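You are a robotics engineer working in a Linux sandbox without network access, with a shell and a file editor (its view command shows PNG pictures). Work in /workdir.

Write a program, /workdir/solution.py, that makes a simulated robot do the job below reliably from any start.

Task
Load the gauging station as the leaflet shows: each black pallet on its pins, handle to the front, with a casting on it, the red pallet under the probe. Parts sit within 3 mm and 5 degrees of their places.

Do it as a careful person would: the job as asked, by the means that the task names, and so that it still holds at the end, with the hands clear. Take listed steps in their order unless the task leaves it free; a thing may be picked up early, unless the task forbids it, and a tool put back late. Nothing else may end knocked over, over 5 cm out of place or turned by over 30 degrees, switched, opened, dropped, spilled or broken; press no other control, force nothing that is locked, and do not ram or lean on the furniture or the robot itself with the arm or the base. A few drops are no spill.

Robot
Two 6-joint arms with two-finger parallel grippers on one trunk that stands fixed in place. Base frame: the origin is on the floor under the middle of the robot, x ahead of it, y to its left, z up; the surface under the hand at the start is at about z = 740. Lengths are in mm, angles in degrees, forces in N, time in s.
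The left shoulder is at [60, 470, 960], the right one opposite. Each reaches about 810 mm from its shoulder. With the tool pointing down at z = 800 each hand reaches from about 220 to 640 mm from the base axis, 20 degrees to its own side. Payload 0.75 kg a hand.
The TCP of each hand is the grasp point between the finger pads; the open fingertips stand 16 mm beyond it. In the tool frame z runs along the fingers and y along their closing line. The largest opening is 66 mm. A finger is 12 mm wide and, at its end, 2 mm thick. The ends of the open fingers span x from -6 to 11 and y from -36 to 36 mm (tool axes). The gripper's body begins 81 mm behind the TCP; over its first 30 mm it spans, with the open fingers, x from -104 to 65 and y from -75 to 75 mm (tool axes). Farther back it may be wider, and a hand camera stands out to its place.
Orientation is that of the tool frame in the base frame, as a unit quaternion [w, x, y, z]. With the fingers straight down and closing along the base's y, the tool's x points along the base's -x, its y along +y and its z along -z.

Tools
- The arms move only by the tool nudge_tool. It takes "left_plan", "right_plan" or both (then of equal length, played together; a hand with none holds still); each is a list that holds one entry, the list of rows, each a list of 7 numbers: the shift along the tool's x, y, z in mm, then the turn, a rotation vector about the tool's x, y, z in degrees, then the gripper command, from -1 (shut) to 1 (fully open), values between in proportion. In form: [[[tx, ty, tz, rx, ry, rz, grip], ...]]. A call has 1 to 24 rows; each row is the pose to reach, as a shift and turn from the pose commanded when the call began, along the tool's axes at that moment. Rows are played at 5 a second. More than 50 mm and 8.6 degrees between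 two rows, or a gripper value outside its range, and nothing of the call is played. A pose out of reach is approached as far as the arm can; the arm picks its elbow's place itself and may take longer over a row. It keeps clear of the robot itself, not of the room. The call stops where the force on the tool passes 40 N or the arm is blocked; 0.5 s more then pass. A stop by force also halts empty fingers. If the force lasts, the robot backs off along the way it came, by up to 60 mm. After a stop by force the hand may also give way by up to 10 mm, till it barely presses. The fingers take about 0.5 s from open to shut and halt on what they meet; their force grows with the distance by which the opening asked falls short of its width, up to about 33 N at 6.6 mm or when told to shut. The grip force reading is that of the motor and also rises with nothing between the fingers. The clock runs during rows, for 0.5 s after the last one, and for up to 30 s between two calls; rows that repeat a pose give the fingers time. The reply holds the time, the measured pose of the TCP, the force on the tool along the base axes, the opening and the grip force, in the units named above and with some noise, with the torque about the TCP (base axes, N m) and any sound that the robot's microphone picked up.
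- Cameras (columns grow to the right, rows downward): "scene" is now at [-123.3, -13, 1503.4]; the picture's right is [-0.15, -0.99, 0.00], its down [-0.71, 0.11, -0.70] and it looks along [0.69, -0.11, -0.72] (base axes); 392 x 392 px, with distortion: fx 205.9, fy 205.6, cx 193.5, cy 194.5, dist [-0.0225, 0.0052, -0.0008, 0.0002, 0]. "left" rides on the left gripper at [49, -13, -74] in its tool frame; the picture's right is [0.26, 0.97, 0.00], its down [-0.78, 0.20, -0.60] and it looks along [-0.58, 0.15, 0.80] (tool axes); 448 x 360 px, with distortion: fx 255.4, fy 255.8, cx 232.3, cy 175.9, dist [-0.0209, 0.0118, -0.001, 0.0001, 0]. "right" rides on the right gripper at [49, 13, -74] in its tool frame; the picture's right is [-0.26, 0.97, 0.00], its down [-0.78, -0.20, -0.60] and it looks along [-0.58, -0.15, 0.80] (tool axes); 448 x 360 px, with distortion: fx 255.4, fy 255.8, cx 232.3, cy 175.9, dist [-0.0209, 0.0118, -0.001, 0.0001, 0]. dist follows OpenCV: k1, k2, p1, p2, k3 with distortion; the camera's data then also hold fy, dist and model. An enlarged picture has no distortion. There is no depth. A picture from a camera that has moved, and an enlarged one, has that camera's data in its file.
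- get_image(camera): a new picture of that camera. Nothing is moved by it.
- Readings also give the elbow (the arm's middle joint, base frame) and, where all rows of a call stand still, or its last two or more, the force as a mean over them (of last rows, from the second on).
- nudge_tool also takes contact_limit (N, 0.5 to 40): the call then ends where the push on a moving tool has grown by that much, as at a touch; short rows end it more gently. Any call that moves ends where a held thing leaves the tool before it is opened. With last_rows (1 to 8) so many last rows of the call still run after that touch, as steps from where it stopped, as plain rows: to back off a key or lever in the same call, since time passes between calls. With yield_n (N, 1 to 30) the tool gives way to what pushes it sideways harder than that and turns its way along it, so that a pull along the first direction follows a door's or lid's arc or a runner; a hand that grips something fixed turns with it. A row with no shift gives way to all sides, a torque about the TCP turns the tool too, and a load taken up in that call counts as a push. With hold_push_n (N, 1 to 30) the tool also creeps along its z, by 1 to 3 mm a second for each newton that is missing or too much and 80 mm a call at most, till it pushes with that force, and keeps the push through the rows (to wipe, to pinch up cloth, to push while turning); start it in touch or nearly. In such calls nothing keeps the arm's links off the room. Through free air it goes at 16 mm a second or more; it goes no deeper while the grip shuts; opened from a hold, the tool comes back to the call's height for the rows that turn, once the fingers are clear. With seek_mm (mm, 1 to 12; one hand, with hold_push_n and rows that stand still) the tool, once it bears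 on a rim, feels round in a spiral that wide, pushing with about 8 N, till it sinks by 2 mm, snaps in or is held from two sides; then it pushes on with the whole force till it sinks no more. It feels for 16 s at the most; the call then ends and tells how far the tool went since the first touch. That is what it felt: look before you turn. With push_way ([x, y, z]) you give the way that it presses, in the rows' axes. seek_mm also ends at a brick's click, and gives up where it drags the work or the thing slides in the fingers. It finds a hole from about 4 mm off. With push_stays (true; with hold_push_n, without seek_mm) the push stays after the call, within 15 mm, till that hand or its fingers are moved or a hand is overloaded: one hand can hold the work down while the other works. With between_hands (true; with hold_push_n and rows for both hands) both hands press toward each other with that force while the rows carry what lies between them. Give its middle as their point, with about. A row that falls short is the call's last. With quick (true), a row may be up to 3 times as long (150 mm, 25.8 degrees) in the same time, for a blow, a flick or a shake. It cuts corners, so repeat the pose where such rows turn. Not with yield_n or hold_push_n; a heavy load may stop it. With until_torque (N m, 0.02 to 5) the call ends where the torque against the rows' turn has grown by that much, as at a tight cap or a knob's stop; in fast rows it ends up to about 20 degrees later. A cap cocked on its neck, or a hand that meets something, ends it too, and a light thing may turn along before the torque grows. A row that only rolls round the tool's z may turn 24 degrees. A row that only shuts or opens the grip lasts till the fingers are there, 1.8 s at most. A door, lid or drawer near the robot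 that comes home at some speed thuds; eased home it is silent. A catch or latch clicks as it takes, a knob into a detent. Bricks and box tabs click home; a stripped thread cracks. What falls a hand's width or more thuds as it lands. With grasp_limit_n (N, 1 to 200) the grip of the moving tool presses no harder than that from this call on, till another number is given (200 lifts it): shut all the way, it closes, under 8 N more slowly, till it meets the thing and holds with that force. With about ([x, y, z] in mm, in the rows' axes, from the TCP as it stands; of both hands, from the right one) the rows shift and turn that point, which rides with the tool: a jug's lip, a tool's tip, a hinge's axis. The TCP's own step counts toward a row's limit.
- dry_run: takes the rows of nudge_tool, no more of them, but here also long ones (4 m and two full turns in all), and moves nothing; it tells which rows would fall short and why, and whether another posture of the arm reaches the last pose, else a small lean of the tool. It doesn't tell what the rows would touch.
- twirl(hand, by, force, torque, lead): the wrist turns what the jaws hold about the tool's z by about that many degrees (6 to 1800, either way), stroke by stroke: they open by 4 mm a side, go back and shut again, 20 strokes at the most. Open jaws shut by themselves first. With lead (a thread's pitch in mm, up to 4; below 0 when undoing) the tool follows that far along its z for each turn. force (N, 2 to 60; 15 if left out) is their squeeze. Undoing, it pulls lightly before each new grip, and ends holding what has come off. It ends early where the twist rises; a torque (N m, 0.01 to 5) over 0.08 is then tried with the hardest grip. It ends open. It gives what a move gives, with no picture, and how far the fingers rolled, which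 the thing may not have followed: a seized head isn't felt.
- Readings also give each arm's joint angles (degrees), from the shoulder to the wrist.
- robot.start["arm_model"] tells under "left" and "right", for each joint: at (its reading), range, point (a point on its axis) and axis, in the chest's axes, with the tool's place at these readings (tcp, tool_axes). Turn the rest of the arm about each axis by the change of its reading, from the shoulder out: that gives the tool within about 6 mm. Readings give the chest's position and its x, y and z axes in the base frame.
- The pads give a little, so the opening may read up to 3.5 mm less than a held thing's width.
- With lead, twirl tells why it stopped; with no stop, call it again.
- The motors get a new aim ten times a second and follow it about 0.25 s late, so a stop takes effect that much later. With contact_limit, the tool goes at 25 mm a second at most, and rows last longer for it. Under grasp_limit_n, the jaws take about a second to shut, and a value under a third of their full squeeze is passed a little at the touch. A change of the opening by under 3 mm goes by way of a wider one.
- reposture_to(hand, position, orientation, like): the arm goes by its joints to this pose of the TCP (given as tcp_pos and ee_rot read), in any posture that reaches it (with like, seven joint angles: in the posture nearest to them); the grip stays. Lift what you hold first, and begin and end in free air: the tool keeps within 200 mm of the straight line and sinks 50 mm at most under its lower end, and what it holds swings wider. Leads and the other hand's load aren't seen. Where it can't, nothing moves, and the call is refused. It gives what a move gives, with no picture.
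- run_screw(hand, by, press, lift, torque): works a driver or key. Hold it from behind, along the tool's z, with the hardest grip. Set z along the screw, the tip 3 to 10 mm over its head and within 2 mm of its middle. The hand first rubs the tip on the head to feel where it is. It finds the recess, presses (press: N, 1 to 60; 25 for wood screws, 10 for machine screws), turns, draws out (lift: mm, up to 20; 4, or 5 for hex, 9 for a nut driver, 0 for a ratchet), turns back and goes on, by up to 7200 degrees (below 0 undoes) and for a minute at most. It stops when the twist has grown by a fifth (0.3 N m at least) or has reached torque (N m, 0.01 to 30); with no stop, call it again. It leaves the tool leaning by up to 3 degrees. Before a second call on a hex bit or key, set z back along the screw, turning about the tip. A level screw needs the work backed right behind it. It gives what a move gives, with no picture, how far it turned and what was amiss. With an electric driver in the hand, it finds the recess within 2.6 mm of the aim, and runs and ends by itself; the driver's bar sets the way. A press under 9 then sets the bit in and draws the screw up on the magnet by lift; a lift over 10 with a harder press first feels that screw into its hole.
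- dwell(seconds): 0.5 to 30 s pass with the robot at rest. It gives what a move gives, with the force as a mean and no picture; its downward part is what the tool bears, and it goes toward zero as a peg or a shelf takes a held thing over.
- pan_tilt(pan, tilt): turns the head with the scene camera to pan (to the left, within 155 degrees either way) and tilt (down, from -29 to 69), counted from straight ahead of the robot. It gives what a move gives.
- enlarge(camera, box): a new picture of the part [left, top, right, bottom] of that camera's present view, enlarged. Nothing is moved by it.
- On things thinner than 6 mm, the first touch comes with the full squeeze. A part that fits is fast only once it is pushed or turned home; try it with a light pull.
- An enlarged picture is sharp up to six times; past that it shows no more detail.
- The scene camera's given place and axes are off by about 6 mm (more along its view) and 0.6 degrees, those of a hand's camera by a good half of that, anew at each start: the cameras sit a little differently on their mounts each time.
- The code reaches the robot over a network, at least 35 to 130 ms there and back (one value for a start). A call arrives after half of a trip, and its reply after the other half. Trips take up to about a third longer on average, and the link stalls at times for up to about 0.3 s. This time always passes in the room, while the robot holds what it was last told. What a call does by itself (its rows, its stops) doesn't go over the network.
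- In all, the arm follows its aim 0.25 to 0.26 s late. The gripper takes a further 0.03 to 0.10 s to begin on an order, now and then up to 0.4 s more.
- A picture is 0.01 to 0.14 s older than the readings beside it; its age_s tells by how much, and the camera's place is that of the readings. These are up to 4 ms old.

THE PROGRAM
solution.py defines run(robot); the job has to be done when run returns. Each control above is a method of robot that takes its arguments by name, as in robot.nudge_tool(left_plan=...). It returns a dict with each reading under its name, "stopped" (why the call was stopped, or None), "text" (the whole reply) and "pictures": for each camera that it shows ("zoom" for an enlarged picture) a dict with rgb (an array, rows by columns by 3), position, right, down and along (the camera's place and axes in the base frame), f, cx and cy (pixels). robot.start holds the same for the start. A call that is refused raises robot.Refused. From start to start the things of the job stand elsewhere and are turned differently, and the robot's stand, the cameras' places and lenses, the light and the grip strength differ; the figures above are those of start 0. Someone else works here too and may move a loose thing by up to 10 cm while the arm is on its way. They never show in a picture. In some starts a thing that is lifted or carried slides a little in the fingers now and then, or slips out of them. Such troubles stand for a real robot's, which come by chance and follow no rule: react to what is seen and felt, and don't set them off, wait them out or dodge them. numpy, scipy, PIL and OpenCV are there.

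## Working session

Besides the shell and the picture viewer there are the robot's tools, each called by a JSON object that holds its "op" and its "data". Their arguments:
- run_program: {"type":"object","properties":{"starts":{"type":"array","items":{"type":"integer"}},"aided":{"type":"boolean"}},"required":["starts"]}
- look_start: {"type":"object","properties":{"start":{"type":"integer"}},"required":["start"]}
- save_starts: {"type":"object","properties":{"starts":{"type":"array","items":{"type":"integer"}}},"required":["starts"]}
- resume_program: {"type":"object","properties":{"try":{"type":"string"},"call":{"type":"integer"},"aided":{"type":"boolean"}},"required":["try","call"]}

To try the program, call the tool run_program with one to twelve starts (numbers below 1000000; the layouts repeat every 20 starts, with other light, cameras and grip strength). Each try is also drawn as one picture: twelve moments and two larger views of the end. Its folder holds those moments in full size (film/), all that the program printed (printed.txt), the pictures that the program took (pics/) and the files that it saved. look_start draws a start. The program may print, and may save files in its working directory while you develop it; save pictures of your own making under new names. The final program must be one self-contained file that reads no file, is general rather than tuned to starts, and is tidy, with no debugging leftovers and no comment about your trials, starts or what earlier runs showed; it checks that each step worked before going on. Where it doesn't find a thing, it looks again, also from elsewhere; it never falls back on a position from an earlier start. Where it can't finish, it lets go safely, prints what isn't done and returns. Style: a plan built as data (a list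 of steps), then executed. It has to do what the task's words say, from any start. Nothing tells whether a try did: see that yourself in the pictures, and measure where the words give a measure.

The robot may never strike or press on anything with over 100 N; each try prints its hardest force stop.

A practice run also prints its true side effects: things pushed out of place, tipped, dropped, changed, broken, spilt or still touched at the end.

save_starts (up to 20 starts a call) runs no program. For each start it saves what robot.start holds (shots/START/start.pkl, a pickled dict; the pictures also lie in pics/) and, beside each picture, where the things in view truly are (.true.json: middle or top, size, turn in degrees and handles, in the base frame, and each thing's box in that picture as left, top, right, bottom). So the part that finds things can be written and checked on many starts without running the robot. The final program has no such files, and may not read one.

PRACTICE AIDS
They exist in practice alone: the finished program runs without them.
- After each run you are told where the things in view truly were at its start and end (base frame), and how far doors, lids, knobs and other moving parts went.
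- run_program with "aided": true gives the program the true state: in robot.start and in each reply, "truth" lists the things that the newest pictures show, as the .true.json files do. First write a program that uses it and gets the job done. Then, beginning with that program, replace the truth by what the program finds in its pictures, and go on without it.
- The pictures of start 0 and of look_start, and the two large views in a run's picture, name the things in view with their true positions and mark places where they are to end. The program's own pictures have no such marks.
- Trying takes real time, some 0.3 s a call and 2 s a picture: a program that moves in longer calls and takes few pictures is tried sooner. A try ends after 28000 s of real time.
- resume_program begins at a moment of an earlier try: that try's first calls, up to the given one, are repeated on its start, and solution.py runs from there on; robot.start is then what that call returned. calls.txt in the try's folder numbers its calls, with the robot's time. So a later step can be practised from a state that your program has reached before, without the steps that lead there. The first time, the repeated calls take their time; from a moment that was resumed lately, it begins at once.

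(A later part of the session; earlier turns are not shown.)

```bash
cd /workdir && cat build.sh && cat dbg.py && wc -l src/*.py && ls runs/022_start13 && cat runs/022_start13/dbg.txt && cat runs/022_start13/calls.txt | cut -c1-260
```

```text
#!/bin/bash
# build.sh [test.py]: solution.py from the parts
cd /workdir
if [ -n "$1" ]; then cat src/[a-y]_*.py dbg.py $1 > solution.py; else cat src/[a-z]_*.py dbg.py > solution.py; fi

# ---- development only
import os, pickle, time
T0=time.time(); LOG=[]
np.set_printoptions(precision=2,suppress=True,linewidth=200)
_N=[0]
def _draw(view,items,k=1.5):
    im=cv2.resize(np.clip(view.rgb[...,::-1],0,255).astype(np.uint8),None,fx=k,fy=k,interpolation=cv2.INTER_CUBIC)
    for it in items:
        shape,pose=it[:2]; screens=it[2] if len(it)>2 else ()
        e,px,n=edge_image(view,visible_edges(shape,pose,screens),pose)
        if not len(e): continue
        m,s=nearest_steps(view,e,px,n,2)
        for u,nn,mm,ss in zip(px,n,m,s):
            t=np.array([nn[1],-nn[0]])*1.2
            cv2.line(im,tuple((((u-t+.5)*k-.5)*16).round().astype(int)),tuple((((u+t+.5)*k-.5)*16).round().astype(int)),(0,255,0) if ss>0.008 and abs(mm)<1.3 else (255,0,255),1,cv2.LINE_AA,4)
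    return im
def debug(name,view,items,*fits,k=1.5):
    _N[0]+=1
    im=_draw(view,items,k); txt=f'{_N[0]} {name} '+' '.join(f'{f.share:.2f}/{f.count}' for f in fits)
    cv2.putText(im,txt,(4,16),0,.55,(0,0,0),3); cv2.putText(im,txt,(4,16),0,.55,(0,255,255),1)
    cv2.imwrite(f'd{_N[0]:03d}.jpg',im); note(txt)
_LOG=open('dbg.txt','w')
def note(*a): print(*a,file=_LOG,flush=True)
def six(T): return np.concatenate([T[:3,3],rotvec(T)])
   70 src/a_base.py
  232 src/b_shapes.py
  172 src/c_vision.py
  145 src/d_arm.py
  117 src/e_survey.py
  110 src/f_hand.py
  245 src/g_plan.py
  232 src/h_cell.py
   22 src/z_run.py
 1345 total
calls.txt
d001.jpg
d002.jpg
d003.jpg
dbg.txt
film
film.png
log.pkl
pics
printed.txt
solution.py
left calibrate 1.0 [-1.92 -3.39 -1.28  0.11  0.06  0.02]
right calibrate 1.0 [ 1.56  1.23 -0.99 -0.05  0.08 -0.03]
1 survey 
===== Step(kind='black', nest=2, text='') 22.657732486724854
move black right 0.93 grip z [ 0.42  0.   -0.91] x -0.9 seat
2 right black 0.93/134
   off [ 0.97 -0.51  0.77  0.78 -0.27 -1.86]
   corr right q [   2.6   -2.2  141.8   33.2   49.4 -121.2] shift [ 0.27 -0.45 -0.47] twist [-0.13 -0.82  1.86]
3 right black 0.89/127
   off [-0.54  0.07 -0.1   0.04 -0.19 -0.07]
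   corr right q [   5.1    7.7  144.2   42.7   38.4 -129.7] shift [ 0.22  0.29 -0.19] twist [-0.3  -0.89  1.92]
   at grip [ 0.37  0.53 -0.36  0.12 -0.02 -0.01]
   width 29.9
1 4.3 s nudge_tool
2 5.1 s reposture_to
3 5.1 s get_image
4 9.3 s nudge_tool
5 10.1 s reposture_to
6 10.2 s get_image
7 11.5 s pan_tilt
8 11.6 s get_image
9 11.6 s enlarge
10 11.7 s enlarge
11 11.8 s enlarge
12 11.8 s enlarge
13 33.3 s nudge_tool
14 35.9 s nudge_tool
15 36.0 s get_image
16 38.9 s nudge_tool
17 39.0 s get_image
18 40.4 s nudge_tool
19 42.6 s nudge_tool
20 44.8 s nudge_tool
21 46.1 s nudge_tool
22 47.3 s nudge_tool
23 50.3 s nudge_tool
24 56.6 s nudge_tool
```

```bash
cd /workdir && cat src/a_base.py src/b_shapes.py src/c_vision.py
```

```text
import functools
import itertools
from dataclasses import dataclass

import cv2
import numpy as np
from scipy.spatial import ConvexHull
from scipy.spatial.transform import Rotation

# ---------------------------------------------------------------- poses (4 x 4, mm and degrees)

inv = np.linalg.inv
norm = np.linalg.norm


def turn(vector):
    """The rotation matrix of a rotation vector."""
    return cv2.Rodrigues(np.radians(np.asarray(vector, float)))[0]


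def rotvec(matrix):
    return np.degrees(Rotation.from_matrix(matrix[:3, :3]).as_rotvec())


def frame(position=(0, 0, 0), axes=None):
    pose = np.eye(4)
    pose[:3, 3] = position
    if axes is not None:
        pose[:3, :3] = axes
    return pose


def level(x, y, z, yaw=0.0):
    return frame((x, y, z), turn((0, 0, yaw)))


def shifted(pose, x=0.0, y=0.0, z=0.0):
    return frame((x, y, z)) @ pose


def apply(pose, points):
    return np.asarray(points, float) @ pose[:3, :3].T + pose[:3, 3]


def yaw_of(pose):
    return np.degrees(np.arctan2(pose[1, 0] - pose[0, 1], pose[0, 0] + pose[1, 1]))


def tilt_of(pose):
    return np.degrees(np.arccos(np.clip(pose[2, 2], -1, 1)))


def wrap(angle, period=360.0):
    return (angle + period / 2) % period - period / 2


def blend(first, second, share):
    axes = turn(share * rotvec(second[:3, :3] @ first[:3, :3].T)) @ first[:3, :3]
    return frame(first[:3, 3] + share * (second[:3, 3] - first[:3, 3]), axes)


def eased(count):
    """Shares of a way that begin and end slowly."""
    return (1 - np.cos(np.pi * np.arange(1, count + 1) / count)) / 2


def gap(first, second):
    """The distance and the angle between two poses."""
    return norm(first[:3, 3] - second[:3, 3]), norm(rotvec(first[:3, :3].T @ second[:3, :3]))


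# ---------------------------------------------------------------- shapes of the things

# How the colour changes from the inside of an outline to its outside.
DARK = np.array([0.25, 0.5, 0.25])
BRIGHT = -DARK
RED = np.array([-0.6, 0.5, 0.1])
BLUE = np.array([0.5, 0.2, -0.7])
# From where an outline is one: only where its side wall faces the camera, or only where not.
NEAR, ALWAYS, FAR = 1, 0, -1


def edge_rows(points, outward, colour, seen, along=None):
    """Edge samples, a row each: place, tangent, outward normal, colour step, NEAR/ALWAYS/FAR."""
    count = len(points)
    along = np.cross([0, 0, 1.0], outward) if along is None else along
    columns = [np.broadcast_to(c, (count, 3)) for c in (points, along, outward, colour)]
    return np.column_stack(columns + [np.full(count, seen)])


def arc(x, y, z, radius, colour, seen=ALWAYS, count=10, start=0.0, span=360.0):
    angles = np.radians(start + span * (np.arange(count) + 0.5) / count)
    outward = np.column_stack([np.cos(angles), np.sin(angles), np.zeros(count)])
    return edge_rows([x, y, z] + radius * outward, outward, colour, seen)


def line(first, second, outward, colour, seen=ALWAYS, spacing=6.0):
    first, way = np.array(first, float), np.subtract(second, first)
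    count = max(1, round(norm(way) / spacing))
    points = first + np.outer((np.arange(count) + 0.5) / count, way)
    return edge_rows(points, np.array(outward, float), colour, seen, way / norm(way))


def outline(x0, x1, y0, y1, z, radius, colour, seen=ALWAYS, spacing=6.0):
    """A level rectangle with rounded corners."""
    a, b, c, d = x0 + radius, x1 - radius, y0 + radius, y1 - radius
    rows = [line((a, y0, z), (b, y0, z), (0, -1, 0), colour, seen, spacing),
            line((a, y1, z), (b, y1, z), (0, 1, 0), colour, seen, spacing),
            line((x0, c, z), (x0, d, z), (-1, 0, 0), colour, seen, spacing),
            line((x1, c, z), (x1, d, z), (1, 0, 0), colour, seen, spacing)]
    if radius > 4:
        for quarter, (x, y) in enumerate([(b, d), (a, d), (a, c), (b, c)]):
            rows.append(arc(x, y, z, radius, colour, seen, 2, 90 * quarter, 90))
    return np.vstack(rows)


def moved_edges(rows, pose):
    axes = pose[:3, :3].T
    return np.column_stack([apply(pose, rows[:, :3]), rows[:, 3:6] @ axes, rows[:, 6:9] @ axes, rows[:, 9:]])


def corners(x, y):
    return itertools.product((-x, x), (-y, y))


def box(x0, x1, y0, y1, z0, z1):
    return np.array(list(itertools.product((x0, x1), (y0, y1), (z0, z1))), float)


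def drum(x, y, radius, z0, z1, sides=12):
    angles = 2 * np.pi * np.arange(sides) / sides
    return np.array([(x + radius * np.cos(a), y + radius * np.sin(a), z) for a in angles for z in (z0, z1)])


class Shape:
    """A rigid thing: the edges that show in a picture, and the convex solids that it fills."""

    def __init__(self, edges=(), solids=()):
        self.edges = np.vstack(edges) if len(edges) else np.zeros((0, 13))
        self.hulls = [ConvexHull(solid) for solid in solids]
        planes = [np.unique(hull.equations.round(4), axis=0) for hull in self.hulls]
        self.planes = np.vstack(planes)
        self.firsts = np.cumsum([0] + [len(part) for part in planes[:-1]])
        vertices = np.vstack(solids)
        self.low, self.high = vertices.min(axis=0), vertices.max(axis=0)

    def skin(self):
        """Points spread over its surface."""
        points = []
        for hull in self.hulls:
            for triangle in hull.points[hull.simplices]:
                count = 1 + int(norm(triangle - np.roll(triangle, 1, axis=0), axis=1).max() / 8)
                shares = [(a, b, count - a - b) for a in range(count + 1) for b in range(count + 1 - a)]
                points.append(np.array(shares) @ triangle / count)
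        points = np.vstack([hull.points for hull in self.hulls] + points)
        return points[np.unique((points / 11).round(), axis=0, return_index=True)[1]]

    def heights(self, points):
        return points @ self.planes[:, :3].T + self.planes[:, 3]

    def hides(self, eye, points, margin):
        """Which points it hides from the eye when grown by margin; all in its own frame."""
        if not len(points):
            return np.zeros(0, bool)
        start, end = self.heights(points) - margin, self.heights(eye) - margin
        inward = start > end
        crossing = start / np.where(inward, start - end, np.minimum(start - end, -1e-9))
        enter = np.maximum.reduceat(np.where(inward, crossing, 0), self.firsts, axis=1)
        leave = np.minimum.reduceat(np.where(inward, 1, crossing), self.firsts, axis=1)
        return (np.maximum(enter, 0) < np.minimum(leave, 1)).any(axis=1)

    def distance(self, points, limit):
        """How near the points, given in its own frame, come to it; limit at the most."""
        near = points[((points > self.low - limit) & (points < self.high + limit)).all(axis=1)]
        if not len(near):
            return limit
        return min(limit, np.maximum.reduceat(self.heights(near), self.firsts, axis=1).min())


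PIN_SPACING, PIN_HEIGHT = 28.0, 7.0  # a pin from the middle of its nest, and over its plate
STORE_TOP, GAUGE_TOP, GAUGE_Y = 62.0, 20.0, -245.0
BOSS_TOP, SPIGOT_TOP = 22.0, 34.0
NESTS = [level(0, y, STORE_TOP) for y in (100, 0, -100)] + [level(0, GAUGE_Y, GAUGE_TOP, 90)]


def pallet_shape(red):
    """Origin under the middle of the body; the handle points along -x."""
    body, fitting = (RED, -RED) if red else (DARK, BRIGHT)
    edges = [outline(-49.95, 49.95, -39.95, 39.95, 15.8, 8, body, FAR),
             outline(-49.85, 49.85, -39.85, 39.85, 0.4, 8, DARK, NEAR),
             outline(-49.35, 49.35, -39.35, 39.35, 16, 8, BRIGHT, NEAR, spacing=12)]
    edges += [arc(x, 0, 15.9, 6.4 if red else 6.8, -RED if red else DARK, count=14) for x in (-PIN_SPACING, PIN_SPACING)]
    edges += [arc(x, y, 16.3, 2.5, fitting, count=6) for x, y in corners(41, 31)]
    edges += [arc(x, 0, 30.2, 3.4, DARK, count=8) for x in (-60, -85)]
    edges += [line((-97.2, -11, 29.4), (-97.2, 11, 29.4), (-1, 0, 0), DARK, FAR),
              line((-97.0, -11, 29.4), (-97.0, 11, 29.4), (-1, 0, 0), BRIGHT, NEAR),
              line((-40.1, -11, 28.9), (-40.1, 11, 28.9), (1, 0, 0), fitting, FAR),
              line((-40.7, -11, 29.2), (-40.7, 11, 29.2), (1, 0, 0), BRIGHT, NEAR)]
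    for side in (-1, 1):
        edges += [line((-94, 14.6 * side, 28.4), (-68, 14.6 * side, 28.4), (0, side, 0), DARK, FAR),
                  line((-94, 14.1 * side, 29.3), (-50, 14.1 * side, 29.3), (0, side, 0), BRIGHT, NEAR)]
    if red:
        edges += [arc(0, 0, 37.85, 19.95, BRIGHT, FAR, count=24), arc(0, 0, 37.4, 19.6, BRIGHT, NEAR, count=24),
                  arc(0, 0, 38.1, 9.7, DARK, count=16)]
        top = drum(0, 0, 20, BOSS_TOP, 38)
    else:
        edges += [arc(0, 0, 32, 8.5, BRIGHT, NEAR, count=16), arc(0, 0, 34, 6.8, BRIGHT, FAR, count=12),
                  arc(0, 0, 21.4, 17.5, BRIGHT, NEAR, count=20), arc(0, 0, 16.3, 17.7, DARK, NEAR, count=20)]
        top = drum(0, 0, 8.5, BOSS_TOP, SPIGOT_TOP)
    plate = np.vstack([drum(x, y, 8, 0, 16) for x, y in corners(42, 32)])
    return Shape(edges, [plate, box(-97.6, -40.2, -14.7, 14.7, 6, 29.8), drum(0, 0, 17.5, 16, BOSS_TOP), top])


def station_shape():
    """Origin on the table under the middle nest of the store; the nests lie along y."""
    nest = [arc(x, y, 0.2, 2.6, DARK, count=8) for x, y in corners(45, 27)]
    for x in (-PIN_SPACING, PIN_SPACING):
        nest += [arc(x, 0, 4.45, 5.8, BRIGHT, NEAR, count=12), arc(x, 0, 0.1, 5.9, DARK, NEAR, count=12)]
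    nest += [outline(-54.4, 54.4, -35.5, 35.5, -0.4, 2, BRIGHT, NEAR, 12)]
    edges = [moved_edges(np.vstack(nest), place) for place in NESTS]
    edges += [moved_edges(outline(-54.4, 54.4, -35.5, 35.5, 0, 2, BRIGHT, FAR, 12), place) for place in NESTS[:3]]
    edges += [arc(x, y, 13.6, 4.4, DARK, count=8) for x in (-70, 70) for y in (-300, 140)]
    edges += [outline(-81.7, 81.7, -319.5, 164, 11.4, 2, RED * [1, 1, -1], FAR, 20),
              outline(-81.7, 81.7, -319.7, 164, 12, 2, BRIGHT, NEAR, 30)]
    solids = [box(-82, 82, -320, 164, 0, 12), box(-78, 78, GAUGE_Y - 13, GAUGE_Y + 13, 138, 165)]
    solids += [apply(place, box(-54.5, 54.5, -35.5, 35.5, -7, 0)) for place in NESTS]
    solids += [box(x - 10, x + 10, -155, 155, 12, 56) for x in (-44, 44)]
    solids += [drum(x, GAUGE_Y, radius, 12, top, 8) for x in (-64, 64) for radius, top in ((11, 140), (15, 20))]
    solids += [drum(0, GAUGE_Y, radius, low, top, 6) for radius, low, top in ((3, 90, 120), (9, 112, 140), (13, 165, 188))]
    return Shape(edges, solids)


LUG_PITCH = 60


def casting_shape():
    """Origin under the middle of the bore; a lug points along x."""
    edges = [arc(0, 0, 20, 25, BRIGHT, count=36, start=5), arc(0, 0, 20, 19.8, DARK, count=36),
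             arc(0, 0, 10.6, 13.25, BRIGHT, count=24), arc(0, 0, 10.6, 9, DARK, count=18)]
    edges[0] = edges[0][np.arange(1, 37) % 6 != 0]
    lug = arc(25.4, 0, 19.3, 2.5, BRIGHT, count=4, start=-80, span=160)
    edges += [moved_edges(lug, level(0, 0, 0, yaw)) for yaw in range(0, 360, LUG_PITCH)]
    wall = [apply(level(0, 0, 0, yaw), box(19.8, 24.5, -5, 5, 0, 20)) for yaw in range(0, 360, 24)]
    return Shape(edges, wall + [drum(0, 0, 25, 0, 3)])


def tray_shape():
    edges = [outline(-50, 50, -150, 150, 13.5, 10, BLUE, FAR, 12), outline(-50, 50, -150, 150, 0.5, 10, BLUE, NEAR, 12)]
    rims = [box(-50, 50, y - 1.5, y + 1.5, 0, 14) for y in (-148.5, 148.5)]
    rims += [box(x - 1.5, x + 1.5, -150, 150, 0, 14) for x in (-48.5, 48.5)]
    return Shape(edges, rims)


def leaflet_shape():
    """Origin under the middle of its front edge; it leans back along x."""
    edges = [line((0, -210, 1), (0, 210, 1), (-1, 0, 0), BRIGHT, spacing=12),
             line((144, -210, 265), (144, 210, 265), (0, 0, 1), BRIGHT, spacing=24)]
    edges += [line((0, y, 1), (144, y, 265), (0, y / 210, 0), BRIGHT, spacing=12) for y in (-210, 210)]
    return Shape(edges, [[(x, y, z) for x, z in ((0, 0), (144, 265), (193, 0)) for y in (-210, 210)]])


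@functools.lru_cache(maxsize=None)
def fingers_shape(width):
    """Both fingers with their carriages, in the tool's frame."""
    tip = [(-2, 0, 15.4), (7.4, 0, 15.4), (-2, 2.1, 15.4), (7.4, 2.1, 15.4)]
    blade = np.array(tip + [(-24.6, 5.9, -51), (-22, 27.5, -45), (19.8, 5.3, -45), (19.8, 27.5, -45)])
    edges, solids = [], []
    for side in (-1, 1):
        def place(points):
            return (np.array(points) + [0, width / 2, 0]) * [1, side, 1]
        solids += [place(blade), place(box(-24, 25, 5, 28, -72, -45))]
        edges += [line(*place([tip[0], (-14, 3.1, -20)]), (-1, 0, 0), DARK, spacing=3),
                  line(*place([(-1, 0, 15.4), (6.4, 0, 15.4)]), (0, 0, 1), DARK, spacing=1),
                  line(*place([tip[3], (13.7, 14.9, -15)]), (1, side / 2, 0), DARK, spacing=3)]
    return Shape(edges, solids)


SHAPES = {"black": pallet_shape(False), "red": pallet_shape(True), "casting": casting_shape(),
          "station": station_shape(), "tray": tray_shape(), "leaflet": leaflet_shape()}
LUG_RING = Shape([arc(0, 0, 19.3, 26.6, BRIGHT, count=180)], [drum(0, 0, 25, 0, 20, 24)])
GRIPPER = Shape(solids=[box(-24, 24, -75, 75, -100, -72), box(-34, 24, -24, 24, -132, -72), box(24, 65, -24, 24, -92, -69),
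                        [(x, y, z) for x, z in ((-97, -98), (-110, -122), (-68, -140), (-34, -110)) for y in (-23, 23)],
                        drum(0, 0, 38, -228, -130, 8)])
LINK = Shape(solids=[drum(0, 0, 42, 0, 305, 8)])
PLATFORM = Shape(solids=[box(-300, 176, -700, 700, 600, 832)] + [drum(60, y, 75, 832, 1020, 8) for y in (-470, 470)])
PLATFORM_EDGE = line((179, -380, 832), (179, 380, 832), (1, 0, 0), DARK, spacing=10)


@dataclass(eq=False)
class Thing:
    """A shape at a pose in the room."""
    kind: str
    pose: np.ndarray
    shape: Shape = None

    def __post_init__(self):
        self.shape = self.shape or SHAPES[self.kind]

    @property
    def points(self):
        return apply(self.pose, self.shape.skin)

# ---------------------------------------------------------------- fitting shapes to pictures

class View:
    """A picture with its camera."""

    def __init__(self, picture):
        self.rgb = np.ascontiguousarray(picture["rgb"], np.float32)
        self.size = np.array(self.rgb.shape[1::-1])
        self.f = np.array([picture["f"], picture.get("fy", picture["f"])], float)
        self.centre = np.array([picture["cx"], picture["cy"]], float)
        self.dist = np.array(picture.get("dist", np.zeros(5)), float)
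        axes = np.column_stack([picture[key] for key in ("right", "down", "along")])
        self.pose = frame(picture["position"], Rotation.from_matrix(axes).as_matrix())
        self.blurs = {}

    def matrix(self):
        return np.array([[self.f[0], 0, self.centre[0]], [0, self.f[1], self.centre[1]], [0, 0, 1]])

    def pixels(self, points):
        """Where points, given in the camera's frame, show."""
        xy = points[..., :2] / np.maximum(points[..., 2:], 1.0)
        if self.dist.any():
            k1, k2, p1, p2, k3 = self.dist
            x, y = xy[..., 0], xy[..., 1]
            r = np.minimum(x * x + y * y, 4.0)
            gain = 1 + r * (k1 + r * (k2 + r * k3))
            xy = np.stack([x * gain + 2 * p1 * x * y + p2 * (r + 2 * x * x),
                           y * gain + p1 * (r + 2 * y * y) + 2 * p2 * x * y], axis=-1)
        return xy * self.f + self.centre

    def shows(self, pixels, border=3):
        return ((pixels > border) & (pixels < self.size - 1 - border)).all(axis=-1)

    def colours(self, pixels, blur):
        if blur not in self.blurs:
            self.blurs[blur] = cv2.GaussianBlur(self.rgb, (0, 0), blur)
        pixels = pixels.astype(np.float32)
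        return cv2.remap(self.blurs[blur], pixels[..., 0], pixels[..., 1], cv2.INTER_LINEAR,
                         borderMode=cv2.BORDER_REPLICATE)


def mosaic(pictures, f, low, high):
    """Pictures from one place as one view, later ones on top; it spans the slopes from low to high."""
    width, height = (f * (high - low)).astype(int)
    whole = View(dict(pictures[0], rgb=np.zeros((height, width, 3)), f=f, fy=f, cx=-f * low[0], cy=-f * low[1],
                      dist=np.zeros(5)))
    for view in map(View, pictures):
        pixels, _ = cv2.initUndistortRectifyMap(view.matrix(), view.dist, None, whole.matrix(), (width, height), cv2.CV_32FC2)
        inside = cv2.inRange(pixels, (0, 0), tuple(view.size - 1.0))
        cv2.copyTo(cv2.remap(view.rgb, pixels, None, cv2.INTER_CUBIC, borderMode=cv2.BORDER_REPLICATE), inside, whole.rgb)
    return whole


def visible_edges(shape, pose, screens):
    """The edges of a shape that the camera can see; screens are (shape, pose, margin), all in its frame."""
    edges = shape.edges
    eye = inv(pose)[:3, 3]
    sight = eye - edges[:, :3]
    sight /= norm(sight, axis=1, keepdims=True)
    facing = (sight * edges[:, 6:9]).sum(axis=1)
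    keep = np.select([edges[:, 12] == NEAR, edges[:, 12] == FAR], [facing > 0.12, facing < 0.02], True)
    edges = edges[keep & (np.abs(sight[:, 2]) > 0.1)]
    edges = edges[~shape.hides(eye, edges[:, :3], -0.8)]
    for other, other_pose, margin in screens:
        back = inv(other_pose)
        edges = edges[~other.hides(back[:3, 3], apply(back @ pose, edges[:, :3]), margin)]
    return edges


def edge_image(view, edges, pose):
    """The edges that fall in the picture, with their pixels and their outward normals there."""
    points = apply(pose, edges[:, :3])
    pixels = view.pixels(points)
    keep = view.shows(pixels) & (points[:, 2] > 20)
    edges, points, pixels = edges[keep], points[keep], pixels[keep]
    along, outward = (view.pixels(points + 0.2 * edges[:, k:k + 3] @ pose[:3, :3].T) - pixels for k in (3, 6))
    normals = along[:, ::-1] * [1, -1] / (norm(along, axis=1, keepdims=True) + 1e-9)
    return edges, pixels, normals * np.sign((normals * outward).sum(axis=1, keepdims=True))


def edge_strength(before, after, colour):
    """The colour step between two pixels, as far as it is the expected one, against their brightness."""
    return ((after - before) * colour).sum(axis=-1) / ((after + before).mean(axis=-1) / 2 + 40)


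def search(view, shape, guesses, screens, reach, blur=2.0):
    """Slide each guess over the picture by up to reach pixels; the best (score, pose) first."""
    steps = np.arange(-int(reach / blur), int(reach / blur) + 1) * blur
    shifts = np.stack(np.meshgrid(steps, steps), axis=-1).reshape(-1, 2)
    shifts = shifts[norm(shifts, axis=1) <= reach]
    results = []
    for guess in guesses:
        edges, pixels, normals = edge_image(view, visible_edges(shape, guess, screens), guess)
        if len(edges) < 12:
            continue
        every = slice(None, None, 1 + len(edges) // 200)
        edges, spots, half = edges[every], pixels[every] + shifts[:, None], normals[every] * blur
        strength = edge_strength(view.colours(spots - half, blur), view.colours(spots + half, blur), edges[:, 9:12])
        scores = np.tanh(strength / 0.12).mean(axis=1)
        middle = pixels.mean(axis=0) - view.centre
        old, new = (np.append(p / view.f, 1) for p in (middle, middle + shifts[scores.argmax()]))
        axis = np.cross(old, new) / (norm(old) * norm(new))
        results.append((scores.max(), frame(axes=turn(np.degrees(axis))) @ guess))
    return sorted(results, key=lambda result: -result[0])


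def nearest_steps(view, edges, pixels, normals, reach):
    """How far along each normal the fitting colour step lies, and how strong it is."""
    pitch = max(0.5, reach / 8)
    steps = pitch * np.arange(-int(reach / pitch) - 2, int(reach / pitch) + 3)
    spots = pixels[:, None] + steps[:, None] * normals[:, None]
    side = (normals[:, ::-1] * [1, -1])[:, None]
    profile = sum(view.colours(spots + k * side, 0.8 if reach < 6 else 1.4) for k in (-1, 0, 1)) / 3
    rise = ((profile[:, 2:] - profile[:, :-2]) * edges[:, None, 9:12]).sum(axis=2)
    rise /= 2 * pitch * (profile.mean(axis=(1, 2))[:, None] + 40)
    middle, steps = rise[:, 1:-1], steps[2:-2]
    peak = (middle >= rise[:, :-2]) & (middle > rise[:, 2:]) & (middle > 0)
    best = (np.sqrt(np.abs(middle)) * peak * np.exp(-0.7 * (steps / reach) ** 2)).argmax(axis=1)
    rows = np.arange(len(best))
    before, top, after = (rise[rows, best + k] for k in (0, 1, 2))
    fine = 0.5 * (before - after) / np.minimum(before - 2 * top + after, -1e-9)
    return steps[best] + pitch * np.clip(fine, -0.5, 0.5), top * peak[rows, best]


@dataclass
class Fit:
    pose: np.ndarray
    share: float = 0.0  # of the edges that should show, those that do
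    count: int = 0

    @property
    def merit(self):
        return self.share * min(self.count, 60)


def fit(views, shape, pose, screens=(), prior=None, slack=(30, 30, 30, 20, 20, 20), reaches=(8, 5, 3, 2, 2)):
    """Fit a shape's pose in the camera's frame to pictures from one place.

    It is drawn toward prior, the less the greater the slack of each shift and turn in its own axes."""
    prior = pose if prior is None else prior
    pull = np.diag(1 / np.square(np.array(slack, float)))
    result = Fit(pose)
    for reach in reaches:
        visible = visible_edges(shape, pose, screens)
        rows, misses, weights = [], [], []
        for view in views:
            edges, pixels, normals = edge_image(view, visible, pose)
            if not len(edges):
                continue
            miss, strength = nearest_steps(view, edges, pixels, normals, reach)
            points = apply(pose, edges[:, :3])
            push = normals * view.f / points[:, 2:]
            push = np.column_stack([push, -(push * points[:, :2]).sum(axis=1) / points[:, 2]]) @ pose[:3, :3]
            rows.append(np.hstack([push, np.radians(np.cross(edges[:, :3], push))]))
            misses.append(miss)
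            weights.append(np.clip((strength - 0.005) / 0.03, 0, 1))
        if sum(map(len, rows)) < 12:
            return Fit(pose)
        rows, misses, weights = np.vstack(rows), np.concatenate(misses), np.concatenate(weights)
        to_prior = inv(pose) @ prior
        to_prior = np.concatenate([to_prior[:3, 3], rotvec(to_prior)])
        step = np.zeros(6)
        for width in reach * np.array([1.0, 0.6, 0.4, 0.35]):
            trust = weights / (1 + ((misses - rows @ step) / width) ** 2) ** 2 / max(0.7, reach / 4) ** 2
            normal = rows.T @ (rows * trust[:, None]) + pull
            step = np.linalg.solve(normal, rows.T @ (trust * misses) + pull @ to_prior)
        pose = pose @ frame(step[:3], turn(step[3:]))
        found = (weights > 0.1) & (np.abs(misses - rows @ step) < 1.3)
        result = Fit(pose, found.mean(), int(found.sum()))
    return result
```

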